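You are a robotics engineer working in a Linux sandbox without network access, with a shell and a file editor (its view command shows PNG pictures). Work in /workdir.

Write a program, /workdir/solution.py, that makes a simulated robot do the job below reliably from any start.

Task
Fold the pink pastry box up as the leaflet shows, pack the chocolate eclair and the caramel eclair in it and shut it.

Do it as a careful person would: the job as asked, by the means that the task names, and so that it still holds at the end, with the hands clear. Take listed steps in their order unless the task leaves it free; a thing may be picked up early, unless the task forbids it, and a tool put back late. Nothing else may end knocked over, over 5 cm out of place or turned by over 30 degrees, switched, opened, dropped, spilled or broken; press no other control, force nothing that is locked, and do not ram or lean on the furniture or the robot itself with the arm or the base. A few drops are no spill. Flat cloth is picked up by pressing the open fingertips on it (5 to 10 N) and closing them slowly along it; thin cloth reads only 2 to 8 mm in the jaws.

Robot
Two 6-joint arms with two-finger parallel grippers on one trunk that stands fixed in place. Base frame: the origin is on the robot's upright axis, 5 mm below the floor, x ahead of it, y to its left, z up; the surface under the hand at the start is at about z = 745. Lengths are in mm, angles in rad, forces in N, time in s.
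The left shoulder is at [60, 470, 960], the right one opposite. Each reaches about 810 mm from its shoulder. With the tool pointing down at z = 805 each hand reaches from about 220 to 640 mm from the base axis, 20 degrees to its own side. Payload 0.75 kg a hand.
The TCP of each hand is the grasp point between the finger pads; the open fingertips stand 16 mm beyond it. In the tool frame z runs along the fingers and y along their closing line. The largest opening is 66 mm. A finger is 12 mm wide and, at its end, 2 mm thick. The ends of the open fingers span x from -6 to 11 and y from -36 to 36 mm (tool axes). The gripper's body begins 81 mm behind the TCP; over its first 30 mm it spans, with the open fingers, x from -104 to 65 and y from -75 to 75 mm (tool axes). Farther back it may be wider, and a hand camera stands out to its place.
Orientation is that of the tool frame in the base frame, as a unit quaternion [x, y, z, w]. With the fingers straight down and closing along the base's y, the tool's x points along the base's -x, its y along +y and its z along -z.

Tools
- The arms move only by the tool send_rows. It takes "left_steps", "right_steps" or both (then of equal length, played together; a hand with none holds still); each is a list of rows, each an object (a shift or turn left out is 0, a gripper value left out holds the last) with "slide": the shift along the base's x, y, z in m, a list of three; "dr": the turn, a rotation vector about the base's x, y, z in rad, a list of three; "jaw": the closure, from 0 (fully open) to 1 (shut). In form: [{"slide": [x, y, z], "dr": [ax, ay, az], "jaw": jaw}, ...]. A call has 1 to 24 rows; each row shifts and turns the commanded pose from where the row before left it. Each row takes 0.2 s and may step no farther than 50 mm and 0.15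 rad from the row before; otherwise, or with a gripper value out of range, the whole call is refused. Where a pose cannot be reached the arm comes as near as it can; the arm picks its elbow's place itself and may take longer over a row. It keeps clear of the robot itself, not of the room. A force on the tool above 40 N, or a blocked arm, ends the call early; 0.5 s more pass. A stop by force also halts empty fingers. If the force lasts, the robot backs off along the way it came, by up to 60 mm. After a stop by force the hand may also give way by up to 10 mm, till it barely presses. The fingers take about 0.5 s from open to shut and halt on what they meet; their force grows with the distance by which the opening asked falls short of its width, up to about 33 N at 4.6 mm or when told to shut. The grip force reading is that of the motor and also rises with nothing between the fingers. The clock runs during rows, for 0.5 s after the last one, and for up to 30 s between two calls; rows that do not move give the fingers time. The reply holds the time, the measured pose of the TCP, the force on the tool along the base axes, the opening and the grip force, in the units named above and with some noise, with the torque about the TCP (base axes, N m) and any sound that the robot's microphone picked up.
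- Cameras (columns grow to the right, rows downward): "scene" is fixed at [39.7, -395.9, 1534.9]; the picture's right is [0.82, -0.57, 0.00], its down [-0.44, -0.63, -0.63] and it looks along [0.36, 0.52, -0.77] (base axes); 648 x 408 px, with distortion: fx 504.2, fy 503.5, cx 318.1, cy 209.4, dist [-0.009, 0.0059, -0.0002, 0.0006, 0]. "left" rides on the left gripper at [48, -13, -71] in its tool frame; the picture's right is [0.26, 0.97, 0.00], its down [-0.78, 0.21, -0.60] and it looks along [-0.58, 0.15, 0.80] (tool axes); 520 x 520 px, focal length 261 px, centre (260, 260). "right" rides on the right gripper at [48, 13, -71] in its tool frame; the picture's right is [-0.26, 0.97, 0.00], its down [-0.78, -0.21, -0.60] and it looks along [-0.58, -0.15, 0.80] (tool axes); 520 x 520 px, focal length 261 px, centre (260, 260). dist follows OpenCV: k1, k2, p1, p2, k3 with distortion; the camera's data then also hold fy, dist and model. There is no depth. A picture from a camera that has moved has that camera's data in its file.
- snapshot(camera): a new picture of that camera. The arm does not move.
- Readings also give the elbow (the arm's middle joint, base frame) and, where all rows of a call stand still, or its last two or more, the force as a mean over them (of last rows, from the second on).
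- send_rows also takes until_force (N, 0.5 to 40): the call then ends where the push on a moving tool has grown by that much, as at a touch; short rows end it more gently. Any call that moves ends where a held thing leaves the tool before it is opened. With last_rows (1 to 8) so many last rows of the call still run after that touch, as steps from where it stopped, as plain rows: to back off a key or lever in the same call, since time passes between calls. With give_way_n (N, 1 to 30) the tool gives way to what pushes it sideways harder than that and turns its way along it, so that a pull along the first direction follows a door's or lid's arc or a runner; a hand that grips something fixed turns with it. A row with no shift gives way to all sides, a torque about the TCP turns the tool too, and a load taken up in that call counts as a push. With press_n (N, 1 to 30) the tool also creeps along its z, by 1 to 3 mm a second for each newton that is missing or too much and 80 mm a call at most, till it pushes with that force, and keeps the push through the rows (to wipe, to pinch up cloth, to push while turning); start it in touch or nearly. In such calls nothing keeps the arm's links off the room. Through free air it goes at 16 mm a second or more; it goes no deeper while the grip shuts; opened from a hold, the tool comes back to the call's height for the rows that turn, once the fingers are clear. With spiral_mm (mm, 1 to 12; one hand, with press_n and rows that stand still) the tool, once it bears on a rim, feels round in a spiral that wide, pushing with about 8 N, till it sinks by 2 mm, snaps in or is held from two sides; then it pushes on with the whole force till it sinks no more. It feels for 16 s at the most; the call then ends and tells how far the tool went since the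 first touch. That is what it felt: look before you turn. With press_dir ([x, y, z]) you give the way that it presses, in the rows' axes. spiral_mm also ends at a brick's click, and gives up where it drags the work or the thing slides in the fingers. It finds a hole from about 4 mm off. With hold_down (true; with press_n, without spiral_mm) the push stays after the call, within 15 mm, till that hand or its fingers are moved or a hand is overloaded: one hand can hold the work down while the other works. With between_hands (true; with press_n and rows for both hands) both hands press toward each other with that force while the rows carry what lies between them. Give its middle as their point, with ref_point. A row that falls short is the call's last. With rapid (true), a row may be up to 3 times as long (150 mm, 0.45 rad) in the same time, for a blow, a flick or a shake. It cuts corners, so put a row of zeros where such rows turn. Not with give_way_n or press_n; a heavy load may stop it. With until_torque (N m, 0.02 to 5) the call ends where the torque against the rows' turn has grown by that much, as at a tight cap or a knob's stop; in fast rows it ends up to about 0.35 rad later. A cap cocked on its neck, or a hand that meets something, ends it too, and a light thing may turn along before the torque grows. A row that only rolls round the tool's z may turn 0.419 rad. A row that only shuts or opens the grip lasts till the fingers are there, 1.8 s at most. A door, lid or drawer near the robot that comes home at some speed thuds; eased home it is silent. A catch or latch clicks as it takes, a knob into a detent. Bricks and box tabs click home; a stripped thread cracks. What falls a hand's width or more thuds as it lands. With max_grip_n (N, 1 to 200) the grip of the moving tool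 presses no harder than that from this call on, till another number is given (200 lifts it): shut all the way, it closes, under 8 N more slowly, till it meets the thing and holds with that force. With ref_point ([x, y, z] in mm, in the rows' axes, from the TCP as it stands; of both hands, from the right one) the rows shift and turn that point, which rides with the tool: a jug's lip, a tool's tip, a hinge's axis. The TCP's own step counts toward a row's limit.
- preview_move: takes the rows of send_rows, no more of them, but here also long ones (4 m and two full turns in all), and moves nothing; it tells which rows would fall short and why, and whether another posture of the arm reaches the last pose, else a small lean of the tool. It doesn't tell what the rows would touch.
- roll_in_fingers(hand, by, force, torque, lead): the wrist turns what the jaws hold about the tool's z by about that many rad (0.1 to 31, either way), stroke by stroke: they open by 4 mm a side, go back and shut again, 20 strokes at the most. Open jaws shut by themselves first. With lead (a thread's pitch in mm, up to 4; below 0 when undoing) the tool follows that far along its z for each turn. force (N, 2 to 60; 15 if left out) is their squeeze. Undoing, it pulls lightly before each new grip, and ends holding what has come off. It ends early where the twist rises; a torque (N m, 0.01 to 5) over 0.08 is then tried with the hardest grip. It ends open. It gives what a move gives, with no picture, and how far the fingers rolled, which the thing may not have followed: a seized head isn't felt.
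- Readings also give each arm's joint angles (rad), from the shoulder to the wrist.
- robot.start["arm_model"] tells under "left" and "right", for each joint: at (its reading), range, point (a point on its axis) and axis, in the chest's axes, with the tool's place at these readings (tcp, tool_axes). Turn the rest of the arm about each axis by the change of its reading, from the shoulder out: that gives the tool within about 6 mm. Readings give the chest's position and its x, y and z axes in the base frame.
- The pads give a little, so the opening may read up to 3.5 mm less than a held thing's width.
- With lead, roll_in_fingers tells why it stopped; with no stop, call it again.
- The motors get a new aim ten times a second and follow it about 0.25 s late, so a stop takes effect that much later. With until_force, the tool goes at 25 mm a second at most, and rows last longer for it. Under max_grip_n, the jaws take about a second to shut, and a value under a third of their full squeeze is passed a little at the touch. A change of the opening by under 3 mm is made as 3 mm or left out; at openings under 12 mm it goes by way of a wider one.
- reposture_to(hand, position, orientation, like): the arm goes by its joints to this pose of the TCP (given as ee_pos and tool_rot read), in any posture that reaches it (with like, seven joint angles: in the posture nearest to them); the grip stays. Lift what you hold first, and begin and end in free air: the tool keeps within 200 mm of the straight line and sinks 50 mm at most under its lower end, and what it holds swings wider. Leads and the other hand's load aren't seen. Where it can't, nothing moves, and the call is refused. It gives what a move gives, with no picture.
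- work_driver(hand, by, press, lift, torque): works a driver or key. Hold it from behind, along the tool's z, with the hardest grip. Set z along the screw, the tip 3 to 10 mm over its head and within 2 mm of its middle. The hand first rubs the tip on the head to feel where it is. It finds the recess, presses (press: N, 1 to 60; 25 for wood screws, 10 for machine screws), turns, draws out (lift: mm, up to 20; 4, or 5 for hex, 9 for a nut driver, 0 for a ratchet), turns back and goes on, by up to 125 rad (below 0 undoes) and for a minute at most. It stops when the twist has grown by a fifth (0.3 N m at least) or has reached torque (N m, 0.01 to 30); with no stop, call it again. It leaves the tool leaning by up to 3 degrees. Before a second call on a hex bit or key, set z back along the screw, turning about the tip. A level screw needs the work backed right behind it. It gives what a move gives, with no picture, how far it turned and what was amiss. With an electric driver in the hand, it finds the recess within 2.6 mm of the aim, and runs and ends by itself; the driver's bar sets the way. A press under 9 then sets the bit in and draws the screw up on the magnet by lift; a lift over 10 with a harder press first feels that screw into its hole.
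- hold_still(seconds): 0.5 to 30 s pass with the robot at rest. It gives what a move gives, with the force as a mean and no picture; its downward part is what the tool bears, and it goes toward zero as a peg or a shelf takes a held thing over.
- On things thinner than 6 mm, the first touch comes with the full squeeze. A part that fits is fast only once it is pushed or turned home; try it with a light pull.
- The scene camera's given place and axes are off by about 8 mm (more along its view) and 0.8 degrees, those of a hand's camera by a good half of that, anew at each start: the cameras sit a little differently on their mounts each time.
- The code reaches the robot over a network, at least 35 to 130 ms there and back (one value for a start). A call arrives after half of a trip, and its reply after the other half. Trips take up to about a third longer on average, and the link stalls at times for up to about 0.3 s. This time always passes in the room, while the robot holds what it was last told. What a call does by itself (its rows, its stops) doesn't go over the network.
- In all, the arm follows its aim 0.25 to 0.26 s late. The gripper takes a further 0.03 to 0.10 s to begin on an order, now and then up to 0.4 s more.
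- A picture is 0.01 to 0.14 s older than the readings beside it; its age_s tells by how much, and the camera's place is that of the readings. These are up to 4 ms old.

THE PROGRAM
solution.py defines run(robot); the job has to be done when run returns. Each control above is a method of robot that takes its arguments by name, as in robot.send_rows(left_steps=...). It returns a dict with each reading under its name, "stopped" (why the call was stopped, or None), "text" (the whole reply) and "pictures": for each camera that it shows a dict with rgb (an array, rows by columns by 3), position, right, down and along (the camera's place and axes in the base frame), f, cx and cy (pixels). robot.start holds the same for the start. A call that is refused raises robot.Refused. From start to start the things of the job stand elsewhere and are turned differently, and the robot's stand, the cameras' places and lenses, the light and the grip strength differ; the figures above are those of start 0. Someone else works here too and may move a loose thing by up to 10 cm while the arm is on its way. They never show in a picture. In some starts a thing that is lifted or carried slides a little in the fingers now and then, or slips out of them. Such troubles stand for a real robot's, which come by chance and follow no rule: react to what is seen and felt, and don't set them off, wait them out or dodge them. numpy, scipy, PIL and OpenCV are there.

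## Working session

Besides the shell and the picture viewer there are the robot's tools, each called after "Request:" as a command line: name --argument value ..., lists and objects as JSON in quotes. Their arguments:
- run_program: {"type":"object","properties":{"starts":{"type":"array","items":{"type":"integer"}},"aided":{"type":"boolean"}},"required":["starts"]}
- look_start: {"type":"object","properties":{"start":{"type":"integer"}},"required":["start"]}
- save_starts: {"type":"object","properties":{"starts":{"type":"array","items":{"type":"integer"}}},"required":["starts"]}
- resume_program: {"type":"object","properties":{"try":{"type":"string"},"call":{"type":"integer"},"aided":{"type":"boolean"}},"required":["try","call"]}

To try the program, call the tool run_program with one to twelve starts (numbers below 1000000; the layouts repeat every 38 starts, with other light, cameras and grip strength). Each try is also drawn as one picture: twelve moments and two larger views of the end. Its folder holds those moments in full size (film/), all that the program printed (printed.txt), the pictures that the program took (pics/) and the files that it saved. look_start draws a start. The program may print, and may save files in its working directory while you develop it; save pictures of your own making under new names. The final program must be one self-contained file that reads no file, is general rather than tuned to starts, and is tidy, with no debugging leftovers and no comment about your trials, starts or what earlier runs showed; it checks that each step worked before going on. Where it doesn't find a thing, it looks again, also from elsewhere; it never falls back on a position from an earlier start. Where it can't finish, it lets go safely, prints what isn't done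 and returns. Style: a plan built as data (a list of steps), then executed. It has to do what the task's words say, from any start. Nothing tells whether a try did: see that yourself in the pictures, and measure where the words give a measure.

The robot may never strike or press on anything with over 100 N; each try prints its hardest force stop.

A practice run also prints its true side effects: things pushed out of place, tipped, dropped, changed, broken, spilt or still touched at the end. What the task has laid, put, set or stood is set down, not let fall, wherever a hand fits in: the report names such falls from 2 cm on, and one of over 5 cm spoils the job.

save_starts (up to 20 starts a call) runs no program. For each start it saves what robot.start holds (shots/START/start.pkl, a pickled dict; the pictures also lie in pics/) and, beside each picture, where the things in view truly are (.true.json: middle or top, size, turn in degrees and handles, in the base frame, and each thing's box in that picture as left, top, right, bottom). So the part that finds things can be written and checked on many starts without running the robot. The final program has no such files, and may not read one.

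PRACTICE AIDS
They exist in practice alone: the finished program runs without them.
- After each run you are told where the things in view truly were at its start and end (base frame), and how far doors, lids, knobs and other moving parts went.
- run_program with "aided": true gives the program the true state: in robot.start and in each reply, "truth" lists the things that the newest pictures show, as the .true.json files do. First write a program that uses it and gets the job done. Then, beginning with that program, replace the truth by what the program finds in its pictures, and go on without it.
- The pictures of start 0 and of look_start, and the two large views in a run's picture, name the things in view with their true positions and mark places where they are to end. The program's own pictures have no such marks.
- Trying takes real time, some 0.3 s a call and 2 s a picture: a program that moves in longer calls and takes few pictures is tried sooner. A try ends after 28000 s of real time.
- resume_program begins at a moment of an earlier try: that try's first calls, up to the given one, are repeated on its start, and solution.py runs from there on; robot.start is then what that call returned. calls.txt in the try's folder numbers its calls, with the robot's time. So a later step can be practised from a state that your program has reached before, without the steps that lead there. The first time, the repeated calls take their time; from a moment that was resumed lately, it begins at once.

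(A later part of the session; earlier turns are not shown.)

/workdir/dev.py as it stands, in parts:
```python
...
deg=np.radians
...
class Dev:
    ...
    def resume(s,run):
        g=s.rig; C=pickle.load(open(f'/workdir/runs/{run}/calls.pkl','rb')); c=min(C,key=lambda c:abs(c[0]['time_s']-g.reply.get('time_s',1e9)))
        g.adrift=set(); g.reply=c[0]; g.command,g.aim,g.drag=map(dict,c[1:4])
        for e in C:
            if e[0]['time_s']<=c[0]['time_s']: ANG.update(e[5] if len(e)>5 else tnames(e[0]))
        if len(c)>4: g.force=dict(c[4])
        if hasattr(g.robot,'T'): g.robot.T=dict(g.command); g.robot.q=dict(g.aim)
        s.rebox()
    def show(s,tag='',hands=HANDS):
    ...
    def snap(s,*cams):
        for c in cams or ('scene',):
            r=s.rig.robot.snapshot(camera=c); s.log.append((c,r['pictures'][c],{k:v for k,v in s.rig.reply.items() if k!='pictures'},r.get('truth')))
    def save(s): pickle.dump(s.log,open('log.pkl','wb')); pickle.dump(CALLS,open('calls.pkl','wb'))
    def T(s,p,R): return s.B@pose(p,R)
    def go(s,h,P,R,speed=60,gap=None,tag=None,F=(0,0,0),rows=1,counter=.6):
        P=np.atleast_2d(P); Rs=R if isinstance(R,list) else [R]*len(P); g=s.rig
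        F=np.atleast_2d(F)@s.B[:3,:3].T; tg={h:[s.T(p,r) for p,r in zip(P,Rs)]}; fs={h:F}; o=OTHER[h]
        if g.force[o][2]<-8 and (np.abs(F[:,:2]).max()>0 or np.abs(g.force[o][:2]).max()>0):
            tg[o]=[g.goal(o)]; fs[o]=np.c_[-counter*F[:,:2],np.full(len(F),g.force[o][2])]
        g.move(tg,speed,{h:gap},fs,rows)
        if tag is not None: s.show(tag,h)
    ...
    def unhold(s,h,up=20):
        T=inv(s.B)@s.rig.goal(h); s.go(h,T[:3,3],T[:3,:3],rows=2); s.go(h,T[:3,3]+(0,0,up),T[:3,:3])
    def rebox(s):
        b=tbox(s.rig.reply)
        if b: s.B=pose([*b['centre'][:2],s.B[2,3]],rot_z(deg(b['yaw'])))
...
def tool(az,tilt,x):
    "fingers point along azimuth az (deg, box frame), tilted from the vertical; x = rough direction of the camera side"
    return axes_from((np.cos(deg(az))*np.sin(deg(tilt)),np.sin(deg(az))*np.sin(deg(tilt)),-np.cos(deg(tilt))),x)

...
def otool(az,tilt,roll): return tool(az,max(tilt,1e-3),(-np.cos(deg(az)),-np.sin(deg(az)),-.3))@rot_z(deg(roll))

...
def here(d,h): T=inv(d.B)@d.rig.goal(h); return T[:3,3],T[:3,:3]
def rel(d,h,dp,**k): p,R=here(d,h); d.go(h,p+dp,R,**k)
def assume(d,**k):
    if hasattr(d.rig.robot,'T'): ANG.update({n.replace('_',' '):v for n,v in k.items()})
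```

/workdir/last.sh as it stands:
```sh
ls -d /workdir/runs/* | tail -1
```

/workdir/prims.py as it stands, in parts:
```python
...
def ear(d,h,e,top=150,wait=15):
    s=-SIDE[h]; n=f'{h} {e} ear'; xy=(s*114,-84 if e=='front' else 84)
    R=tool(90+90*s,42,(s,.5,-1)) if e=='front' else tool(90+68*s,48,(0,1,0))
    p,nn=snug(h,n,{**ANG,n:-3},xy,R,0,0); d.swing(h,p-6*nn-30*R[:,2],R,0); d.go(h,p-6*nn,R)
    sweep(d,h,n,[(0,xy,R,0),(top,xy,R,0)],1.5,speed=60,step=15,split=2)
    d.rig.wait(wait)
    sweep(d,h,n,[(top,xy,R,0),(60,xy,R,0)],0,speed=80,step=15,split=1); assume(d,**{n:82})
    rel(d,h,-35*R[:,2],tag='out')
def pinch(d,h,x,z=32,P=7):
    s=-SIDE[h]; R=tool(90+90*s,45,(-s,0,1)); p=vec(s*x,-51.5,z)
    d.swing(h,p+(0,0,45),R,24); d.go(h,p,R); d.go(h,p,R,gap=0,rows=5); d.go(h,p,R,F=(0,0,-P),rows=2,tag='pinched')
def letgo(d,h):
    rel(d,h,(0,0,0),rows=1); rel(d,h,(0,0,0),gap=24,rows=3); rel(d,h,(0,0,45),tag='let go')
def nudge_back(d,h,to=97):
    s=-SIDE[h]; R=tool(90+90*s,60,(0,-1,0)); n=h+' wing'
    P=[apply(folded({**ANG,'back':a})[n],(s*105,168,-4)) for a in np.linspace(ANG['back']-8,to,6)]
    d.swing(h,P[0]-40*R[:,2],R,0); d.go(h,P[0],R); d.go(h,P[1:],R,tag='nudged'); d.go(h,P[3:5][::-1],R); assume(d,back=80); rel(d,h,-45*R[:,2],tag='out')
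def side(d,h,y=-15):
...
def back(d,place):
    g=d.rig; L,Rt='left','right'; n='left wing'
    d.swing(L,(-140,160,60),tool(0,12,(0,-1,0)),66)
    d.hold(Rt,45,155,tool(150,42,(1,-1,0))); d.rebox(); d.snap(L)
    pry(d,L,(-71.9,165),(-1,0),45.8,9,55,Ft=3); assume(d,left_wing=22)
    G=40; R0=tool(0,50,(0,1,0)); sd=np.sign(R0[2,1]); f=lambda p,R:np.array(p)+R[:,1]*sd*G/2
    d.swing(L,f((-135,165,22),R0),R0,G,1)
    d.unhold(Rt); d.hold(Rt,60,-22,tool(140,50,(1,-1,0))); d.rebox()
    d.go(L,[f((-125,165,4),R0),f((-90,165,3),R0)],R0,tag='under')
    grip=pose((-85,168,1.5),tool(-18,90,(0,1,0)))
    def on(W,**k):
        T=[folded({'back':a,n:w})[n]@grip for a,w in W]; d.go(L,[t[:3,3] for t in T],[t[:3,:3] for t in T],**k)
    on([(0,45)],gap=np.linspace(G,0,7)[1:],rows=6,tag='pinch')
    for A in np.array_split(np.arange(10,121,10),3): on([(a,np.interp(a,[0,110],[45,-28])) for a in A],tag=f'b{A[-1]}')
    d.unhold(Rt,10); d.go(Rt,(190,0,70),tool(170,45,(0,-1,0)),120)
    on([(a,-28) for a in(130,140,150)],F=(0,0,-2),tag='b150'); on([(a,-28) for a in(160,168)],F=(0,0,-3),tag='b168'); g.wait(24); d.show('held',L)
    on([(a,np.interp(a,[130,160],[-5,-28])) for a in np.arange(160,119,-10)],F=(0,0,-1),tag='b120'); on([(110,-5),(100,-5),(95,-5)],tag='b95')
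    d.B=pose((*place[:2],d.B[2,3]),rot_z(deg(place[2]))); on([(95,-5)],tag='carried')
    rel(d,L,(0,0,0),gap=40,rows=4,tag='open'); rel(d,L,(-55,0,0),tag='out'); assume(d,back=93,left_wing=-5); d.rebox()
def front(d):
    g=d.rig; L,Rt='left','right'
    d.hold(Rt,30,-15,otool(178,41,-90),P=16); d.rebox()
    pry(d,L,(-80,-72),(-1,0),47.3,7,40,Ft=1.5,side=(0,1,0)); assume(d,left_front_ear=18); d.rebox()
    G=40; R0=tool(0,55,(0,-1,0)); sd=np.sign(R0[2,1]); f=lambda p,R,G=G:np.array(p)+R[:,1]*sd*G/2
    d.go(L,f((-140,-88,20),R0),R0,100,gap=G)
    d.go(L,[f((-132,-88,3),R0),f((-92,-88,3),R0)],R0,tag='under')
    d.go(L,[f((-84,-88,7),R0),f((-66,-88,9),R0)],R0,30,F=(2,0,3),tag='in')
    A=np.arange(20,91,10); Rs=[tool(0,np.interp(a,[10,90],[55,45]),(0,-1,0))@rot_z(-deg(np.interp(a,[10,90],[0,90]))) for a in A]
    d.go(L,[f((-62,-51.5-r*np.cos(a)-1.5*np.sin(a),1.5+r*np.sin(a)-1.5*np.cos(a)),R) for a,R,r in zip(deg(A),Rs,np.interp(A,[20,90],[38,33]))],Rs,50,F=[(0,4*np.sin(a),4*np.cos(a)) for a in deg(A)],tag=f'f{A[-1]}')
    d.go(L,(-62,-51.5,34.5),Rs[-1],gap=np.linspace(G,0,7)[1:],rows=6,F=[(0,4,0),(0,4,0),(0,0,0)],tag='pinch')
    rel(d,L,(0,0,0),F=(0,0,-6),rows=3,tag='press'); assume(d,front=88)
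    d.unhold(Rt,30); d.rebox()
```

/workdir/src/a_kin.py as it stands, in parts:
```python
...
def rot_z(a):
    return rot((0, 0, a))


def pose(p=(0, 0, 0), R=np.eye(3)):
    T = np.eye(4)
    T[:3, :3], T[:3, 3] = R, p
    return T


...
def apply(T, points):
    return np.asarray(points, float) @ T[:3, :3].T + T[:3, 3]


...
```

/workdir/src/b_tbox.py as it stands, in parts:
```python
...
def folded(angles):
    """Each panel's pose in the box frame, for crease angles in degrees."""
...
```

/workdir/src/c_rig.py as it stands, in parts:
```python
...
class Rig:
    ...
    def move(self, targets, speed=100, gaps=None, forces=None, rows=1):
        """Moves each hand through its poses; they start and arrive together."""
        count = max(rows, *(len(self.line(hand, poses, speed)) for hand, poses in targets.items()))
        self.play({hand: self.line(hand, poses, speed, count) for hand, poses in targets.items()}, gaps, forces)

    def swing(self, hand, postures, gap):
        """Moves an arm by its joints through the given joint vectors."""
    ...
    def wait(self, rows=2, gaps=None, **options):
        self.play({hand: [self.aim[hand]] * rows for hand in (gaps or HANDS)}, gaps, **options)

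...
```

View /workdir/v/a.png

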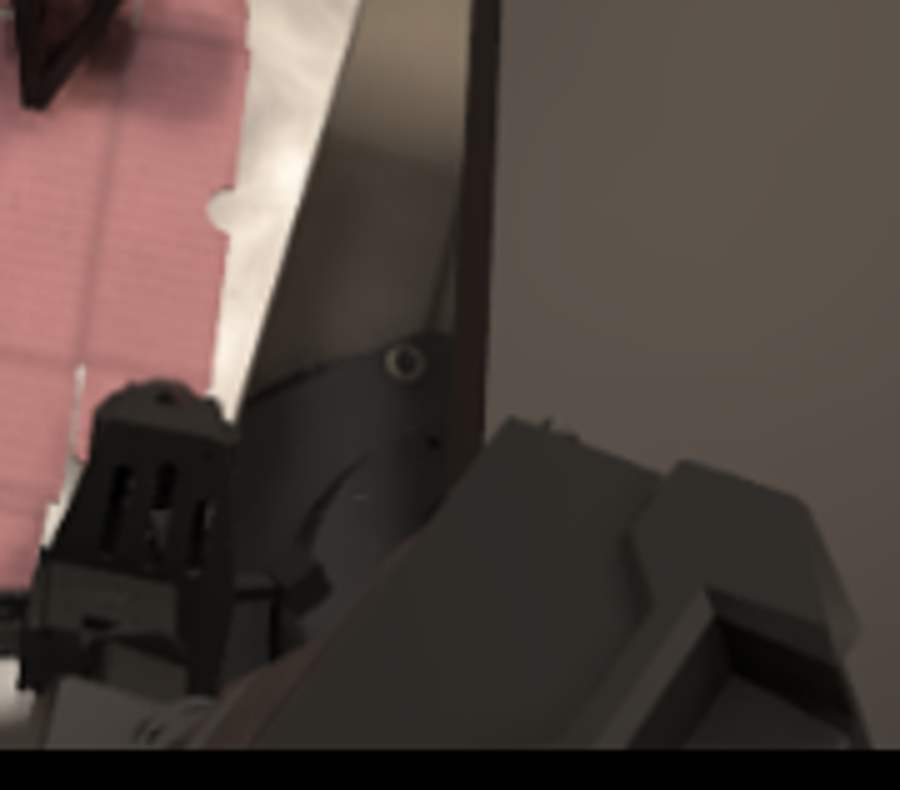

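```bash
cd /workdir && cat > solution.py <<'E'
import sys; sys.path.insert(0,'/workdir')
from prims import *
def run(robot):
  d=Dev(robot,36); d.resume('034_start36'); g=d.rig; L,Rt='left','right'
  try:
    G=40; R0=tool(0,55,(0,-1,0)); sd=np.sign(R0[2,1]); f=lambda p,R,G=G:np.array(p)+R[:,1]*sd*G/2
    d.go(L,f((-132,-88,3),R0),R0,tag='down'); d.snap(L)
    for x in (-126,-120,-114,-108,-100,-92): d.go(L,f((x,-88,3),R0),R0,tag=str(x))
    d.go(L,f((-132,-88,3),R0),R0,tag='back')
    for x in (-132,-126,-120,-114,-108): d.go(L,f((x,-88,-2),R0),R0,tag='low'+str(x))
  finally: d.save()
E
```

```text
(no output)
```

Request:
resume_program --try "034_start36" --call 50 --aided true

```text
start 36: the program crashed; ended at 102 s after 12 calls; force stops 1, the hardest at 45 N; side effects: pastry box is still touched; picture: runs/035_start36/film.png
truly, at the start (base frame, mm): pink pastry box middle [356.0, 6.0, 735.0], turned -98.0 degrees; chocolate eclair middle [464.0, -342.0, 750.0], turned 168.0 degrees; pink pastry box inside top [360.0, 6.0, 736.0], turned -98.0 degrees; caramel eclair middle [477.0, -267.0, 750.0], turned 172.0 degrees; pink pastry box front wall middle [278.0, 16.0, 735.0], turned to 0.0 degrees (shut 90.0, open 0.0); pink pastry box back wall middle [435.0, -4.0, 735.0], turned to -0.0 degrees (shut 90.0, open 0.0); pink pastry box left outer wall middle [371.0, 116.0, 735.0], turned to -0.0 degrees (shut 90.0, open 0.0); pink pastry box left front ear middle [293.0, 118.0, 735.0], turned to -0.0 degrees (shut 90.0, open 0.0); pink pastry box left back ear middle [447.0, 97.0, 735.0], turned to 0.0 degrees (shut 90.0, open 0.0); pink pastry box right outer wall middle [341.0, -104.0, 735.0], turned to -0.0 degrees (shut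 90.0, open 0.0); pink pastry box left wall top middle [375.0, 147.0, 735.0], turned to -0.0 degrees (shut 90.0, open 0.0); pink pastry box right front ear middle [266.0, -85.0, 735.0], turned to -0.0 degrees (shut 90.0, open 0.0); pink pastry box right back ear middle [420.0, -106.0, 735.0], turned to 0.0 degrees (shut 90.0, open 0.0); pink pastry box right wall top middle [337.0, -135.0, 735.0], turned to -0.0 degrees (shut 90.0, open 0.0); pink pastry box left inner wall middle [379.0, 176.0, 735.0], turned to -0.0 degrees (shut 90.0, open 0.0); pink pastry box lid middle [511.0, -15.0, 735.0], turned to -0.0 degrees (shut 90.0, open 0.0)
truly, at the end (base frame, mm): pink pastry box middle [372.0, 51.0, 735.0], turned -90.0 degrees; chocolate eclair middle [464.0, -342.0, 750.0], turned 168.0 degrees; pink pastry box inside top [376.0, 51.0, 736.0], turned -90.0 degrees; caramel eclair middle [477.0, -267.0, 750.0], turned 172.0 degrees; pink pastry box left front ear middle [294.0, 152.0, 741.0], turned to 15.9 degrees (shut 90.0, open 0.0); pink pastry box front wall middle [293.0, 51.0, 735.0], turned to 0.0 degrees (shut 90.0, open 0.0); pink pastry box right outer wall middle [372.0, -60.0, 735.0], turned to 0.7 degrees (shut 90.0, open 0.0); pink pastry box back wall middle [427.0, 51.0, 762.0], turned to 82.2 degrees (shut 90.0, open 0.0); pink pastry box right front ear middle [294.0, -51.0, 735.0], turned to 0.7 degrees (shut 90.0, open 0.0); pink pastry box left wall top middle [372.0, 193.0, 735.0], turned to -0.0 degrees (shut 90.0, open 0.0); pink pastry box left outer wall middle [372.0, 162.0, 735.0], turned to 0.0 degrees (shut 90.0, open 0.0); pink pastry box left inner wall middle [372.0, 223.0, 735.0], turned to -0.0 degrees (shut 90.0, open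 0.0); pink pastry box right back ear middle [431.0, -51.0, 760.0], turned to -11.5 degrees (shut 90.0, open 0.0); pink pastry box right wall top middle [372.0, -91.0, 735.0], turned to 0.0 degrees (shut 90.0, open 0.0); pink pastry box lid middle [426.0, 51.0, 839.0], turned to 13.2 degrees (shut 90.0, open 0.0); pink pastry box right inner wall middle [372.0, -121.0, 736.0], turned to 0.0 degrees (shut 90.0, open 0.0)
truly, parts that move: pink pastry box front wall turns from 90 (shut) to 0 (open) degrees: 0 at the start, 0 to 0.1 on the way, 0 at the end; pink pastry box back wall turns from 90 (shut) to 0 (open) degrees: -0 at the start, -0 to 114.2 on the way, 82.2 at the end; pink pastry box left outer wall turns from 90 (shut) to 0 (open) degrees: -0 at the start, -0 to 0.1 on the way, 0 at the end; pink pastry box left front ear turns from 90 (shut) to 0 (open) degrees: -0 at the start, -0 to 38.2 on the way, 15.9 at the end; pink pastry box left back ear turns from 90 (shut) to 0 (open) degrees: 0 at the start, -27.8 to 0 on the way, -11.5 at the end; pink pastry box right outer wall turns from 90 (shut) to 0 (open) degrees: -0 at the start, -0 to 0.9 on the way, 0.7 at the end; pink pastry box left wall top turns from 90 (shut) to 0 (open) degrees: -0 at the start, -0 to -0 on the way, -0 at the end; pink pastry box right front ear turns from 90 (shut) to 0 (open) degrees: -0 at the start, -0 to 0.7 on the way, 0.7 at the end
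Traceback (most recent call last):
  File "solution.py", line 10, in run
    for x in (-132,-126,-120,-114,-108): d.go(L,f((x,-88,-2),R0),R0,tag='low'+str(x))
                                         ~~~~^^^^^^^^^^^^^^^^^^^^^^^^^^^^^^^^^^^^^^^^
  File "/workdir/dev.py", line 51, in go
    g.move(tg,speed,{h:gap},fs,rows)
    ~~~~~~^^^^^^^^^^^^^^^^^^^^^^^^^^
  File "/workdir/src/c_rig.py", line 137, in move
    self.play({hand: self.line(hand, poses, speed, count) for hand, poses in targets.items()}, gaps, forces)
    ~~~~~~~~~^^^^^^^^^^^^^^^^^^^^^^^^^^^^^^^^^^^^^^^^^^^^^^^^^^^^^^^^^^^^^^^^^^^^^^^^^^^^^^^^^^^^^^^^^^^^^^^
  File "/workdir/dev.py", line 75, in play
    _play(g,paths,gaps,forces,**kw)
    ~~~~~^^^^^^^^^^^^^^^^^^^^^^^^^^
  File "/workdir/src/c_rig.py", line 101, in play
    first += self.rows_done()
             ~~~~~~~~~~~~~~^^
  File "/workdir/src/c_rig.py", line 113, in rows_done
    raise Failure(why)
dev.Failure: stopped in row 1 (left hand): the force on the tool passed its limit at 45 N (the readings are from after the stop); the commanded pose is now the measured one
```

```bash
cd /workdir && cat $(./last.sh)/out.txt
```

```text
down t=94 l[-121.4 -90.1 19 ] e[-0.9 -2.1 -0.4] F[-4 -3 6] g40 box[0 0 2] -90/0 B=82 lfe=14 lid=13 rbe=-12
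-126 t=94 l[-118.7 -88.4 18.7] e[-4.2 -0.4 -0.7] F[-14 -5 15] g39
-120 t=95 l[-114.5 -86.4 18.8] e[-6 1.6 -0.6] F[-20 -4 19] g39
-114 t=96 l[-103.7 -89 18.9] e[-1.1 -1 -0.5] F[-3 -2 3] g40
-108 t=97 l[-99.6 -88.5 18.9] e[-3.1 -0.5 -0.5] F[-5 -3 6] g40
-100 t=98 l[-91 -87.1 18.9] e[-2.5 0.9 -0.5] F[-4 -2 4] g40 lfe=18
-92 t=98 l[-83 -87.4 18.9] e[-2.5 0.6 -0.5] F[-4 -2 4] g40 lfe=23
back t=100 l[-119.9 -87.7 20.2] e[0.7 0.3 0.9] F[2 3 -6] g40 lfe=16
  CLEAR hands/stand/table [120.  46.   3.]
low-132 t=101 l[-120.3 -87.8 18.4] e[0.2 0.2 4 ] F[-5 -5 14] g39
  CLEAR hands/stand/table [115.  46.   3.]
low-126 t=101 l[-119.9 -87.2 18.2] e[-5.4 0.8 3.8] F[-23 -8 26] g38
  CLEAR hands/stand/table [111.  46.   3.]
  REPLY stops so far : 1, the hardest at 45 N
  REPLY stopped in row 1 (left hand) : the force on the tool passed its limit at 45 N (the readings are from after the stop); the commanded pose is now the measured one
```

```bash
cd /workdir
python3 - <<'E'
s=open('prims.py').read()
s=s.replace("""on([(a,-28) for a in(160,168)],F=(0,0,-3),tag='b168'); g.wait(24); d.show('held',L)
""","""on([(160,-28)],F=(0,0,-3),tag='b160'); assume(d,back=142,lid=25)
    R=tool(180,35,(0,-1,0)); at=lambda a,off:apply(folded({'back':a})['back'],(20,100,-off))
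    d.go(Rt,[(150,0,110),at(140,25)],R,120); d.go(Rt,at(142,3),R,tag='over'); d.go(Rt,[at(150,2),at(160,2)],R,20,F=[(0,-3,-9),(0,-2,-10)],tag='pressed'); g.wait(24); d.snap('scene',Rt); g.wait(1); d.show('held')
    d.go(Rt,at(140,3),R,30); d.go(Rt,[at(140,25),(150,0,110),(190,0,90)],R,120)
""")
s=s.replace("f((-125,165,4),R0),f((-90,165,3),R0)","f((-125,165,7),R0),f((-92,165,5),R0)").replace("45.8,9,55,Ft=3","45.8,9,45,Ft=3")
s=s.replace("[f((-132,-88,3),R0),f((-92,-88,3),R0)]","[f((-132,-88,6),R0),f((-92,-88,5),R0)]").replace("47.3,7,40,","47.3,7,46,")
open('prims.py','w').write(s)
E
cat > solution.py <<'E'
import sys; sys.path.insert(0,'/workdir')
from prims import *
def run(robot):
  d=Dev(robot); g=d.rig; L,Rt='left','right'
  try:
    d.swing(Rt,(200,0,150),tool(160,35,(0,-1,0)),0)
    back(d,(395,50,-90)); front(d); d.snap('scene',L); g.wait(1); d.show('front')
    ear(d,Rt,'back'); ear(d,Rt,'front'); d.rebox()
    pinch(d,Rt,24); letgo(d,L); d.rebox(); d.snap('scene',Rt)
    ear(d,L,'front'); ear(d,L,'back'); nudge_back(d,L,102); side(d,L); letgo(d,Rt); g.wait(20); d.show('alone'); d.snap('scene',L,Rt)
  finally: d.save()
E
python3 fake.py 36 2>&1 | grep -v "CLEAR box" | tail
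```

```text
    ~~~~~~^^^^^^^^^^^^^^^^^^^^^^^^^^^^^^^^^^
  File "/workdir/dev.py", line 57, in hold
    s.swing(h,(x,y,z+15),R,gap); s.go(h,(x,y,z),R,40); s.go(h,(x,y,z),R,F=(0,0,-P),rows=3,tag='hold')
    ~~~~~~~^^^^^^^^^^^^^^^^^^^^
  File "/workdir/dev.py", line 54, in swing
    s.rig.travel(h,s.T(p,R),s.rig.gap(h) if gap is None else gap,box_points(s.B,ANG),s.B[2,3],wrist)
    ~~~~~~~~~~~~^^^^^^^^^^^^^^^^^^^^^^^^^^^^^^^^^^^^^^^^^^^^^^^^^^^^^^^^^^^^^^^^^^^^^^^^^^^^^^^^^^^^
  File "/workdir/src/c_rig.py", line 198, in travel
    raise Failure(f"the {hand} hand finds no clear way to {tip[:3, 3].round()}")
dev.Failure: the right hand finds no clear way to [380.  20. 752.]
```

Request:
run_program --starts '[36]' --aided true

```text
start 36: the program crashed; ended at 76 s after 46 calls; force stops 0; side effects: none; picture: runs/036_start36/film.png
truly, at the start (base frame, mm): pink pastry box middle [356.0, 6.0, 735.0], turned -98.0 degrees; chocolate eclair middle [464.0, -342.0, 750.0], turned 168.0 degrees; pink pastry box inside top [360.0, 6.0, 736.0], turned -98.0 degrees; caramel eclair middle [477.0, -267.0, 750.0], turned 172.0 degrees; pink pastry box front wall middle [278.0, 16.0, 735.0], turned to 0.0 degrees (shut 90.0, open 0.0); pink pastry box back wall middle [435.0, -4.0, 735.0], turned to -0.0 degrees (shut 90.0, open 0.0); pink pastry box left outer wall middle [371.0, 116.0, 735.0], turned to -0.0 degrees (shut 90.0, open 0.0); pink pastry box left front ear middle [293.0, 118.0, 735.0], turned to -0.0 degrees (shut 90.0, open 0.0); pink pastry box left back ear middle [447.0, 97.0, 735.0], turned to 0.0 degrees (shut 90.0, open 0.0); pink pastry box right outer wall middle [341.0, -104.0, 735.0], turned to -0.0 degrees (shut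 90.0, open 0.0); pink pastry box left wall top middle [375.0, 147.0, 735.0], turned to -0.0 degrees (shut 90.0, open 0.0); pink pastry box right front ear middle [266.0, -85.0, 735.0], turned to -0.0 degrees (shut 90.0, open 0.0); pink pastry box right back ear middle [420.0, -106.0, 735.0], turned to 0.0 degrees (shut 90.0, open 0.0); pink pastry box right wall top middle [337.0, -135.0, 735.0], turned to -0.0 degrees (shut 90.0, open 0.0); pink pastry box left inner wall middle [379.0, 176.0, 735.0], turned to -0.0 degrees (shut 90.0, open 0.0); pink pastry box lid middle [511.0, -15.0, 735.0], turned to -0.0 degrees (shut 90.0, open 0.0)
truly, at the end (base frame, mm): pink pastry box middle [385.0, 50.0, 735.0], turned -92.0 degrees; chocolate eclair middle [464.0, -342.0, 750.0], turned 168.0 degrees; pink pastry box inside top [389.0, 50.0, 736.0], turned -92.0 degrees; caramel eclair middle [477.0, -267.0, 750.0], turned 172.0 degrees; pink pastry box left lid wing middle [437.0, 141.0, 840.0], turned to -3.5 degrees (shut 90.0, open 0.0); pink pastry box left back ear middle [453.0, 146.0, 761.0], turned to -37.7 degrees (shut 90.0, open 0.0); pink pastry box left wall top middle [389.0, 192.0, 735.0], turned to 0.0 degrees (shut 90.0, open 0.0); pink pastry box left inner wall middle [390.0, 222.0, 735.0], turned to -0.0 degrees (shut 90.0, open 0.0); pink pastry box right inner wall middle [380.0, -122.0, 735.0], turned to 0.0 degrees (shut 90.0, open 0.0); pink pastry box left outer wall middle [388.0, 161.0, 735.0], turned to 0.1 degrees (shut 90.0, open 0.0); pink pastry box right wall top middle [381.0, -92.0, 735.0], turned to 0.0 degrees (shut 90.0, open 0.0); pink pastry box lid middle [433.0, 49.0, 839.0], turned to 6.1 degrees (shut 90.0, open 0.0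); pink pastry box tuck flap middle [427.0, 49.0, 913.0], turned to 0.0 degrees (shut 90.0, open 0.0); pink pastry box right outer wall middle [382.0, -61.0, 735.0], turned to 0.5 degrees (shut 90.0, open 0.0); pink pastry box right front ear middle [304.0, -50.0, 735.0], turned to 0.4 degrees (shut 90.0, open 0.0); pink pastry box right lid wing middle [430.0, -43.0, 840.0], turned to 0.1 degrees (shut 90.0, open 0.0)
truly, parts that move: pink pastry box front wall turns from 90 (shut) to 0 (open) degrees: 0 at the start, 0 to 0.1 on the way, 0.1 at the end; pink pastry box back wall turns from 90 (shut) to 0 (open) degrees: -0 at the start, -0 to 159.9 on the way, 88.9 at the end; pink pastry box left outer wall turns from 90 (shut) to 0 (open) degrees: -0 at the start, -0 to 0.1 on the way, 0.1 at the end; pink pastry box left front ear turns from 90 (shut) to 0 (open) degrees: -0 at the start, -0 to -0 on the way, 0 at the end; pink pastry box left back ear turns from 90 (shut) to 0 (open) degrees: 0 at the start, -69.6 to 0 on the way, -37.7 at the end; pink pastry box right outer wall turns from 90 (shut) to 0 (open) degrees: -0 at the start, -0 to 0.5 on the way, 0.5 at the end; pink pastry box left wall top turns from 90 (shut) to 0 (open) degrees: -0 at the start, -0 to -0 on the way, 0 at the end; pink pastry box right front ear turns from 90 (shut) to 0 (open) degrees: -0 at the start, -0 to 0.4 on the way, 0.4 at the end
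Traceback (most recent call last):
  File "solution.py", line 7, in run
    back(d,(395,50,-90)); front(d); d.snap('scene',L); g.wait(1); d.show('front')
                          ~~~~~^^^
  File "/workdir/prims.py", line 78, in front
    d.hold(Rt,30,-15,otool(178,41,-90),P=16); d.rebox()
    ~~~~~~^^^^^^^^^^^^^^^^^^^^^^^^^^^^^^^^^^
  File "/workdir/dev.py", line 57, in hold
    s.swing(h,(x,y,z+15),R,gap); s.go(h,(x,y,z),R,40); s.go(h,(x,y,z),R,F=(0,0,-P),rows=3,tag='hold')
    ~~~~~~~^^^^^^^^^^^^^^^^^^^^
  File "/workdir/dev.py", line 54, in swing
    s.rig.travel(h,s.T(p,R),s.rig.gap(h) if gap is None else gap,box_points(s.B,ANG),s.B[2,3],wrist)
    ~~~~~~~~~~~~^^^^^^^^^^^^^^^^^^^^^^^^^^^^^^^^^^^^^^^^^^^^^^^^^^^^^^^^^^^^^^^^^^^^^^^^^^^^^^^^^^^^
  File "/workdir/src/c_rig.py", line 198, in travel
    raise Failure(f"the {hand} hand finds no clear way to {tip[:3, 3].round()}")
dev.Failure: the right hand finds no clear way to [369.  21. 752.]
```

```bash
cd /workdir && cat $(./last.sh)/out.txt
```

```text
hold t=12 r[44 156 6.7] e[-1 1 0.1] F[6 -4 18] g0 box[-1 1 2] -98/0
push z0=0.0 t=17 l[-86.1 165.3 7.2] e[-0.6 0.3 0.3] F[-8 5 10] g66
a10 t=18 l[-86.1 165.3 12.6] e[-1.4 0.3 -2.3] F[-6 7 -2] g66 lw=7
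a43 t=19 l[-73.5 165.1 39.6] e[-0.4 0.1 1.4] F[-13 -8 8] g66 lw=45
off t=21 l[-92.9 165.2 26.5] e[0.5 0.2 -0.1] F[4 10 -3] g66 lw=19
hold t=34 r[58.5 -21.7 7.9] e[-1.5 0.3 0.9] F[2 -0 19] g0
under t=36 l[-81.7 164.9 19.9] e[-2.6 -0.1 -0.4] F[-4 -8 3] g40 lw=23
pinch t=38 l[-80.7 168.2 11.6] e[0.5 0.2 0.8] F[-2 1 4] g2 box[1 1 2] -98/0 lw=43
b40 t=40 l[-87.2 139 73.9] e[-2.8 0.9 -5.7] F[1 10 -6] g2 B=34 lid=6 lw=19
b80 t=42 l[-88.5 76.2 112.7] e[-3.6 2.7 -3.2] F[1 9 -6] g2 box[0 -1 2] -97/0 B=74 lw=-8
b120 t=45 l[-85.7 1.7 106.1] e[-2.2 3.1 0.7] F[1 8 -4] g2 B=116 lid=4 lw=-28
b150 t=51 l[-82.2 -43.5 70.5] e[1.2 2.8 5.4] F[-3 -2 12] g2 box[4 -6 2] -99/0 lbe=-4 lid=13 lw=-25 rbe=-4
b160 t=52 l[-81.5 -51.1 55.6] e[1.9 4.8 8.5] F[-4 2 12] g2 box[6 -5 2] -100/0 lbe=-11 lid=23 rbe=-11
over t=55 r[20.5 15.8 34.2] e[0.5 -0.3 -0.7] F[-1 1 1] g0 B=147 lbe=-24 lid=18 rbe=-24
pressed t=57 r[21.5 13.8 26.3] e[1.4 6.7 5 ] F[4 3 16] g0 B=150 lbe=-30 lid=15 rbe=-30
held t=63 l[-80.7 -60 46.1] e[2.8 -4.1 -1.1] F[3 1 2] g2 r[21.7 8 19.2] e[1.7 0.9 -2.1] F[0 2 11] g0 box[6 -7 2] -99/0 B=160 lbe=-70 lid=2 rbe=-70
b120 t=69 l[-84.9 -6.1 103.4] e[0.1 -0.3 0.4] F[0 -1 -2] g2 box[2 -5 2] -97/0 lbe=-38 lid=6 lw=-5 rbe=-38
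b95 t=71 l[-84.6 41.2 117.1] e[0.3 -1.3 -0.6] F[-1 -4 3] g2 B=90
carried t=72 l[-84.6 41.1 117.4] e[0.3 -1.3 -0.3] F[1 5 -5] g2 box[0 -10 2] -92/1
open t=74 l[-85.1 41.9 118 ] e[-0.2 -0.6 0.4] F[2 4 -4] g40
out t=76 l[-138.4 41.2 118 ] e[1.6 -1.3 0.3] F[2 6 -4] g40
```

```bash
cd /workdir && python3 - <<'E'
s=open('prims.py').read()
a=s.index("    for A in np.array_split(np.arange(10,121,10),3)"); b=s.index('def front(d):')
s=s[:a]+'''    on([(a,np.interp(a,[0,90],[45,0])) for a in np.arange(10,121,10)],tag='b120')
    d.unhold(Rt,10); R=tool(205,38,(0,-1,0)); d.go(Rt,[(150,-10,40),(190,10,80)],[here(d,Rt)[1],R],120)
    on([(130,0),(142,0)],F=(0,0,-2),tag='b142'); assume(d,back=135,lid=10); d.rebox()
    at=lambda a,off:apply(folded({'back':a})['back'],(20,98,-off))
    d.go(Rt,[(120,30,110),at(135,25)],R,120); d.go(Rt,at(136,3),R,tag='over')
    Bm=d.B[:3,:3]
    g.move({Rt:[d.T(at(a,3),R) for a in(143,149,155)],L:[d.B@folded({'back':a,'lid':l})[n]@grip for a,l in((143,0),(149,-22),(155,-48))]},40,forces={Rt:vec((0,-4,-8),(0,-4,-12),(0,-4,-13))@Bm.T,L:vec(0,0,0)})
    g.wait(24); d.snap('scene',Rt); g.wait(1); d.show('held')
    g.move({Rt:[d.T(at(a,3),R) for a in(145,135)],L:[d.B@folded({'back':a,'lid':l})[n]@grip for a,l in((145,-30),(135,-24))]},40,forces={Rt:vec(0,-2,-3)@Bm.T,L:vec(0,0,0)})
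    g.move({Rt:[d.T(at(a,4),tool(az,t,(0,-1,0))) for a,az,t in((120,210,45),(100,210,55))],L:[d.B@folded({'back':a,'lid':l})[n]@grip for a,l in((120,-24),(100,-24))]},60,forces={Rt:vec(0,0,0),L:vec(0,0,0)}); d.show('eased')
    rel(d,Rt,(150,30,20),speed=120,tag='out')
    d.B=pose((*place[:2],d.B[2,3]),rot_z(deg(place[2]))); T=folded({'back':90,'lid':-22,n:5})[n]@grip; d.go(L,T[:3,3],T[:3,:3],tag='carried')
    rel(d,L,(0,0,0),gap=40,rows=4,tag='open'); rel(d,L,(-55,0,0),tag='out'); assume(d,back=88,lid=-22,left_wing=10,left_back_ear=-20,right_back_ear=-20); d.snap('scene'); g.wait(1); d.rebox(); d.show('rest')
'''+s[b:]
s=s.replace("otool(178,41,-90)","otool(170,41,-90)")
open('prims.py','w').write(s)
E
python3 fake.py 36 2>&1 | tail -20
```

```text
  CLEAR hands/stand/table [209.  77.  -1.] before b142 t=45 l[-85.2 
  CLEAR hands/stand/table [93. 77. -1.] before   CLEAR hands/stan
  CLEAR hands/stand/table [98. 77. -1.] before over t=48 r[20.1 2
  CLEAR hands/stand/table [87. 76. -5.] before   CLEAR hands/stan
  CLEAR hands/stand/table [ 87. 101.  -2.] before   CLEAR hands/stan
  CLEAR hands/stand/table [ 87. 101.  -2.] before held t=56 l[-84.7 
  CLEAR hands/stand/table [90. 98.  0.] before eased t=60 l[-84.8
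last: alone t=236 l[-79.5 -14.8 94.9] e[0.5 0.2 4.9] F[0 1 0] g0 r[23.9 -51.8 72.1] e[-0.1 -0.3 -4.9] F[-0
```

```bash
cd /workdir && sed -i 's/tool(-18,90,(0,1,0))/tool(-27,90,(0,1,0))/' prims.py && python3 fake.py 36 2>&1 | tail -20
```

```text
  File "/workdir/solution.py", line 7, in run
    back(d,(395,50,-90)); front(d); d.snap('scene',L); g.wait(1); d.show('front')
    ~~~~^^^^^^^^^^^^^^^^
  File "/workdir/prims.py", line 66, in back
    on([(0,45)],gap=np.linspace(G,0,7)[1:],rows=6,tag='pinch')
    ~~^^^^^^^^^^^^^^^^^^^^^^^^^^^^^^^^^^^^^^^^^^^^^^^^^^^^^^^^
  File "/workdir/prims.py", line 65, in on
    T=[folded({'back':a,n:w})[n]@grip for a,w in W]; d.go(L,[t[:3,3] for t in T],[t[:3,:3] for t in T],**k)
                                                     ~~~~^^^^^^^^^^^^^^^^^^^^^^^^^^^^^^^^^^^^^^^^^^^^^^^^^^
  File "/workdir/dev.py", line 51, in go
    g.move(tg,speed,{h:gap},fs,rows)
    ~~~~~~^^^^^^^^^^^^^^^^^^^^^^^^^^
  File "/workdir/src/c_rig.py", line 136, in move
    count = max(rows, *(len(self.line(hand, poses, speed)) for hand, poses in targets.items()))
  File "/workdir/src/c_rig.py", line 136, in <genexpr>
    count = max(rows, *(len(self.line(hand, poses, speed)) for hand, poses in targets.items()))
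                            ~~~~~~~~~^^^^^^^^^^^^^^^^^^^^
  File "/workdir/src/c_rig.py", line 131, in line
    raise Failure(f"the {hand} hand cannot reach {T[:3, 3].round()}")
dev.Failure: the left hand cannot reach [534.  64. 744.]
```

```bash
cd /workdir && sed -i 's/tool(-27,90,(0,1,0))/tool(0,90,(0,-1,0))/; s/G=40; R0=tool(0,50,(0,1,0))/G=40; R0=tool(0,50,(0,-1,0))/; s/R0,G,1)/R0,G,-1)/' prims.py && python3 fake.py 36 2>&1 | tail -20
```

```text
  CLEAR hands/stand/table [208.  57.  -1.] before b142 t=45 l[-85.2 
  CLEAR hands/stand/table [92. 57. -1.] before   CLEAR hands/stan
  CLEAR hands/stand/table [97. 57. -1.] before over t=48 r[20.1 2
  CLEAR hands/stand/table [102.  59.  -0.] before held t=56 l[-84.8 
last: alone t=238 l[-79.5 -14.8 94.9] e[0.5 0.2 4.9] F[0 1 0] g0 r[23.9 -51.8 72.1] e[-0.1 -0.3 -4.9] F[-0
```

```bash
cd /workdir && python3 - <<'E'
s=open('prims.py').read()
s=s.replace("np.interp(a,[0,90],[45,0])","np.interp(a,[0,110],[45,-12])").replace("[(130,0),(142,0)]","[(130,-12),(140,-12)]")
s=s.replace("folded({'back':a,'lid':l})[n]@grip for a,l in((143,0),(149,-22),(155,-48))","folded({'back':a,'lid':l,n:w})[n]@grip for a,l,w in((143,-5,-12),(149,-25,-10),(155,-48,-4))")
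open('prims.py','w').write(s)
E
python3 fake.py 36 2>&1 | tail -20
```

```text
last: alone t=238 l[-79.5 -14.8 94.9] e[0.5 0.2 4.9] F[0 1 0] g0 r[23.9 -51.8 72.1] e[-0.1 -0.3 -4.9] F[-0
```

Request:
run_program --starts '[36]' --aided true

```text
start 36: the program ran to its end; ended at 261 s after 156 calls; force stops 0; side effects: none; picture: runs/037_start36/film.png
truly, at the start (base frame, mm): pink pastry box middle [356.0, 6.0, 735.0], turned -98.0 degrees; chocolate eclair middle [464.0, -342.0, 750.0], turned 168.0 degrees; pink pastry box inside top [360.0, 6.0, 736.0], turned -98.0 degrees; caramel eclair middle [477.0, -267.0, 750.0], turned 172.0 degrees; pink pastry box front wall middle [278.0, 16.0, 735.0], turned to 0.0 degrees (shut 90.0, open 0.0); pink pastry box back wall middle [435.0, -4.0, 735.0], turned to -0.0 degrees (shut 90.0, open 0.0); pink pastry box left outer wall middle [371.0, 116.0, 735.0], turned to -0.0 degrees (shut 90.0, open 0.0); pink pastry box left front ear middle [293.0, 118.0, 735.0], turned to -0.0 degrees (shut 90.0, open 0.0); pink pastry box left back ear middle [447.0, 97.0, 735.0], turned to 0.0 degrees (shut 90.0, open 0.0); pink pastry box right outer wall middle [341.0, -104.0, 735.0], turned to -0.0 degrees (shut 90.0, open 0.0); pink pastry box left wall top middle [375.0, 147.0, 735.0], turned to -0.0 degrees (shut 90.0, open 0.0); pink pastry box right front ear middle [266.0, -85.0, 735.0], turned to -0.0 degrees (shut 90.0, open 0.0); pink pastry box right back ear middle [420.0, -106.0, 735.0], turned to 0.0 degrees (shut 90.0, open 0.0); pink pastry box right wall top middle [337.0, -135.0, 735.0], turned to -0.0 degrees (shut 90.0, open 0.0); pink pastry box left inner wall middle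 [379.0, 176.0, 735.0], turned to -0.0 degrees (shut 90.0, open 0.0); pink pastry box lid middle [511.0, -15.0, 735.0], turned to -0.0 degrees (shut 90.0, open 0.0)
truly, at the end (base frame, mm): pink pastry box middle [416.0, 39.0, 735.0], turned -89.0 degrees; chocolate eclair middle [464.0, -342.0, 750.0], turned 168.0 degrees; pink pastry box inside top [420.0, 39.0, 736.0], turned -89.0 degrees; caramel eclair middle [477.0, -267.0, 750.0], turned 172.0 degrees; pink pastry box left inner wall middle [414.0, 137.0, 795.0], turned to 55.8 degrees (shut 90.0, open 0.0); pink pastry box right front ear middle [367.0, -43.0, 769.0], turned to 86.4 degrees (shut 90.0, open 0.0); pink pastry box front wall middle [347.0, 38.0, 756.0], turned to 51.4 degrees (shut 90.0, open 0.0); pink pastry box left front ear middle [364.0, 120.0, 769.0], turned to 84.5 degrees (shut 90.0, open 0.0); pink pastry box left wall top middle [414.0, 160.0, 778.0], turned to 48.0 degrees (shut 90.0, open 0.0); pink pastry box left outer wall middle [414.0, 141.0, 755.0], turned to 46.5 degrees (shut 90.0, open 0.0); pink pastry box left back ear middle [447.0, 123.0, 763.0], turned to 80.8 degrees (shut 90.0, open 0.0); pink pastry box left lid wing middle [493.0, 132.0, 836.0], turned to 3.1 degrees (shut 90.0, open 0.0); pink pastry box right back ear middle [450.0, -46.0, 763.0], turned to 75.5 degrees (shut 90.0, open 0.0); pink pastry box right outer wall middle [417.0, -72.0, 735.0], turned to 0.4 degrees (shut 90.0, open 0.0); pink pastry box back wall middle [471.0, 40.0, 762.0], turned to 82.6 degrees (shut 90.0, open 0.0); pink pastry box lid middle [495.0, 40.0, 835.0], turned to -17.3 degrees (shut 90.0, open 0.0)
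truly, parts that move: pink pastry box front wall turns from 90 (shut) to 0 (open) degrees: 0 at the start, 0 to 89.2 on the way, 51.4 at the end; pink pastry box back wall turns from 90 (shut) to 0 (open) degrees: -0 at the start, -0 to 151.1 on the way, 82.6 at the end; pink pastry box left outer wall turns from 90 (shut) to 0 (open) degrees: -0 at the start, -0 to 90.5 on the way, 46.5 at the end; pink pastry box left front ear turns from 90 (shut) to 0 (open) degrees: -0 at the start, -0 to 149.1 on the way, 84.5 at the end; pink pastry box left back ear turns from 90 (shut) to 0 (open) degrees: 0 at the start, -38.2 to 142.7 on the way, 80.8 at the end; pink pastry box right outer wall turns from 90 (shut) to 0 (open) degrees: -0 at the start, -0 to 0.9 on the way, 0.4 at the end; pink pastry box left wall top turns from 90 (shut) to 0 (open) degrees: -0 at the start, -0 to 92.7 on the way, 48 at the end; pink pastry box right front ear turns from 90 (shut) to 0 (open) degrees: -0 at the start, -6.2 to 167.5 on the way, 86.4 at the end
```

```bash
cd /workdir && cat $(./last.sh)/out.txt | tail -n +9
```

```text
b120 t=43 l[-86.1 -0.4 107.1] e[-1.3 4 3.3] F[-0 6 -3] g2 box[-1 -1 2] -97/0 B=113 lid=7 lw=-12
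b142 t=50 l[-84.3 -35.1 81 ] e[0.4 0.9 2.5] F[-2 0 6] g2
over t=53 r[21.2 21.9 37.8] e[1.2 0.8 0.7] F[-0 2 3] g0 box[1 0 2] -98/0 B=136 lbe=-2 lid=5 rbe=-2
held t=62 l[-84.6 -15.9 86.8] e[0.4 -0.4 3 ] F[-0 -2 2] g2 r[21.5 13.8 26 ] e[1.4 2.5 0.7] F[1 7 16] g0 box[1 -2 2] -99/0 B=151 lbe=-38 lid=-43 lw=-4 rbe=-38
eased t=65 l[-84.1 56.8 116.2] e[0.9 0 0.8] F[-2 -5 6] g2 r[20.3 49.4 49 ] e[0.3 0.5 0.7] F[5 -4 2] g0 box[-5 -14 5] -107/2 B=96 lbe=-17 lid=-20 lo=2 lw=8 rbe=-17
out t=67 r[169.8 78.1 68.1] e[-0.2 -0.7 -0.1] F[-3 5 -3] g0
carried t=69 l[-84 73 113.5] e[0.9 -0.5 -0.4] F[1 5 -5] g2 box[4 -2 2] -88/0 B=85 lid=-18 lw=2
open t=71 l[-84.6 73.7 113.5] e[0.4 0.3 -0.4] F[1 4 -6] g40
out t=72 l[-139.4 73.2 114.6] e[0.6 -0.2 0.7] F[2 5 -4] g40
rest t=73 l[-140.9 79.9 114.5] e[0.3 -0.6 0.6] F[2 5 -4] g40 r[220 6.4 68.5] e[0.3 -1.3 0.2] F[-2 4 -5] g0
hold t=82 r[29.2 -13.9 3.6] e[-0.8 1.1 -0.7] F[6 -2 19] g0
push z0=1.0 t=93 l[-93.5 -73 7.8] e[1.5 -1 -0.1] F[-11 -4 4] g66
a10 t=95 l[-93.3 -72.6 14.2] e[1 -0.6 -1.5] F[-4 -1 -5] g66 lfe=8
a47 t=96 l[-78.6 -72.2 41.3] e[1.7 -0.2 -0.8] F[-2 1 -3] g66 lfe=49
off t=98 l[-101.9 -71.9 28.8] e[1.1 0.1 0.4] F[4 5 -3] g66 lfe=22
under t=101 l[-81.3 -89.2 21.2] e[-0.8 -1.2 -0.2] F[-3 -3 3] g40 lfe=26
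in t=103 l[-60.5 -89 21.3] e[-6 -1 -4] F[-13 -5 1] g41 box[2 1 2] -85/0 F=10 lfe=38
f90 t=107 l[-63.3 -34.3 32.1] e[-1.3 -1.3 -2.4] F[-3 -9 4] g41 box[3 5 2] -89/0 F=80 lfe=22 rfe=-3
pinch t=109 l[-63.9 -48.5 32.8] e[-1.9 3 -1.7] F[3 7 -2] g3 F=84 lfe=7 lo=0 rfe=-5
press t=110 l[-63.9 -48.9 32.5] e[-1.9 2.6 -2 ] F[-4 2 8] g3
front t=113 l[-64.1 -53.2 32.8] e[-0.9 1.4 -1.7] F[0 2 6] g2 r[29.4 -13.8 32.8] e[1.9 1.2 -1.5] F[-5 3 -5] g0 box[0 0 2] -89/0 B=83 F=87 rfe=-2
right back ear 75 t=119 r[94.3 28.5 37.9] e[0.6 -0.3 -2.8] F[1 1 -2] g0 B=92 rbe=69
right back ear 150 t=120 r[55.3 38.7 37.8] e[2.1 0.2 -0.5] F[5 -3 3] g0 box[-2 2 2] -87/0 B=70 rbe=133
right back ear 60 t=125 r[103.2 36.9 38.8] e[-0.1 -1.5 -2.1] F[-4 4 -5] g0 rbe=76
out t=126 r[127.2 28 62.6] e[-0.2 -0.7 -1.7] F[-3 4 -4] g0
right front ear 75 t=133 r[95.7 -23.4 33.9] e[1.6 -1.9 -1.3] F[6 -4 2] g0 box[-3 4 2] -86/0 lfe=11 rfe=60
right front ear 150 t=134 r[55.3 -28.3 35.5] e[0.5 0.2 0.5] F[5 -2 4] g0 rfe=166
right front ear 60 t=139 r[101.1 -26.2 33.9] e[-0.5 -0.2 -1.2] F[-4 4 -5] g0 rfe=96
out t=140 r[124.6 -26.9 59.6] e[-0.3 -0.8 -1.5] F[-4 4 -4] g0
pinched t=152 r[22.2 -50.8 34.1] e[-1.8 0.7 2.1] F[4 -3 11] g2 rfe=91
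let go t=156 l[-64.2 -54.4 77.8] e[-0.1 -0 -1.7] F[3 3 -4] g24 lfe=15
left front ear 75 t=167 l[-94 -21.6 34 ] e[0.1 -0.7 -0.8] F[-3 -4 3] g0 lfe=72
left front ear 150 t=168 l[-55.8 -27.9 33.6] e[-0.9 0 -1 ] F[-5 -2 4] g0 lfe=147
left front ear 60 t=173 l[-100.6 -24.9 35.1] e[0.8 0.6 0.4] F[4 5 -4] g0 lfe=85
out t=174 l[-124 -25.4 60.7] e[0.9 0.1 -0.1] F[3 3 -4] g0
left back ear 75 t=180 l[-94.5 33.9 42.6] e[-0.8 0.5 -0.3] F[-2 1 -4] g0 B=87 lbe=64
left back ear 150 t=182 l[-54.5 43.5 39.4] e[-1.5 0.5 0 ] F[-2 -5 4] g0 B=64 lbe=142
left back ear 60 t=187 l[-102.3 42 41.2] e[1.2 -0.8 -0.9] F[1 1 1] g0 lbe=81
out t=188 l[-126.5 32.1 65.5] e[1.1 -0.9 0.1] F[3 4 -4] g0
nudged t=199 l[-107 52.8 116.2] e[-1.8 1.8 0.2] F[1 7 -4] g0 B=93 F=89 lid=-10 lw=18
out t=202 l[-143.5 86 132.8] e[0.7 -0.2 -0.3] F[2 6 -4] g0 B=87 lid=-16 lw=3
push z0=0.8 t=208 l[-164.1 -29.2 7.8] e[1.7 -1.2 0.1] F[-8 -3 3] g66
a8 t=209 l[-163.4 -28.4 15.5] e[1.8 -0.4 -0.1] F[-8 1 -5] g66 lo=2
off t=210 l[-172.8 -27.4 13.8] e[1 0.6 1.2] F[3 3 -3] g66
push z0=1.3 t=214 l[-165.5 -27.9 15.3] e[1.6 0.1 0.1] F[-10 -5 10] g66
a9 t=215 l[-163.4 -27.3 24.5] e[3.1 0.7 1.3] F[-5 5 -4] g66 box[2 2 2] -87/0 li=6 lt=6
a61 t=217 l[-139.1 -30.8 58.8] e[0.7 -2.8 -2.8] F[-3 -1 -5] g66 li=10 lo=21 lt=11
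off t=219 l[-174.9 -28.6 42.5] e[0.2 -0.6 -0.2] F[0 1 2] g66 li=1 lo=5 lt=1
under t=223 l[-151.8 -16.1 23.5] e[-1.2 -1.1 -2 ] F[-4 -4 4] g50 lo=8
o30 t=225 l[-131.2 -15.8 70.6] e[0.7 -0.3 -0.2] F[-1 4 -6] g50 li=4 lo=34 lt=5
o60 t=227 l[-99.2 -20.5 93.7] e[-0.2 -0.7 -1.5] F[1 4 -5] g50 B=84 lbe=84 lo=63
o90 t=228 l[-60.2 -22.5 96.6] e[-2.1 0.2 -2.9] F[-8 -3 4] g50 lbe=90 lfe=90 li=8 lo=90 lt=13
p65 t=229 l[-45.7 -20.3 87.8] e[-2.5 0.5 -3.4] F[-6 -2 4] g40 li=10 lt=52
p72 t=232 l[-45.2 -13.9 75.4] e[-1.2 1.1 -1.6] F[-5 -1 2] g0 box[4 3 2] -88/0 lt=59
opened t=234 l[-71.4 -14.2 72.9] e[2.1 -1.1 0.8] F[6 3 -0] g60 lo=88 lt=62
p95 t=235 l[-67.7 -13.4 53.9] e[-0.1 -0.2 -1.6] F[-4 -1 3] g57 lt=86
p120 t=236 l[-67.9 -13.3 38.4] e[-0.1 0.5 -0.6] F[-5 -3 5] g46 li=32 lt=93
p145 t=237 l[-71.9 -13.9 25.7] e[0.6 0.6 -0.2] F[-3 -3 4] g34 li=60
p170 t=238 l[-72.8 -14.1 25 ] e[7.2 0.9 5.2] F[-4 -4 9] g17 li=80 lt=85
shut t=240 l[-73 -14 25] e[7 0.9 5.2] F[-4 -4 12] g17 li=82
down t=241 l[-73 -14.1 24.9] e[7 0.9 5.1] F[-2 -3 22] g17 lt=82
open t=244 l[-76.7 -13.8 25.3] e[3.3 1.1 5.5] F[3 1 -2] g31 li=93 lt=69
up t=245 l[-79.7 -29.1 79 ] e[0.3 0.8 -0.8] F[6 3 -2] g30 lbe=81 lfe=85 li=56 lo=51 lt=48
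ridge8 t=249 l[-80.2 -5.2 60.7] e[-0.2 -0.2 0.7] F[-4 -4 13] g0 li=65 lo=46 lt=55
ridge20 t=250 l[-80.2 -5.2 60.4] e[-0.2 -0.2 0.4] F[-1 -1 22] g0
up t=252 l[-80.8 -14.7 89.5] e[-0.8 0.3 -0.5] F[6 3 -3] g0 li=56 lt=48
let go t=256 r[26.1 -53 74.9] e[1.1 0 -2.1] F[-6 4 -4] g24 box[9 17 2] -89/0 F=51 rfe=86
alone t=260 l[-80.8 -15 89.8] e[-0.8 0 -0.2] F[5 4 -2] g0 r[26.2 -53.1 74.9] e[1.2 -0.1 -2.1] F[-4 4 -4] g24
```

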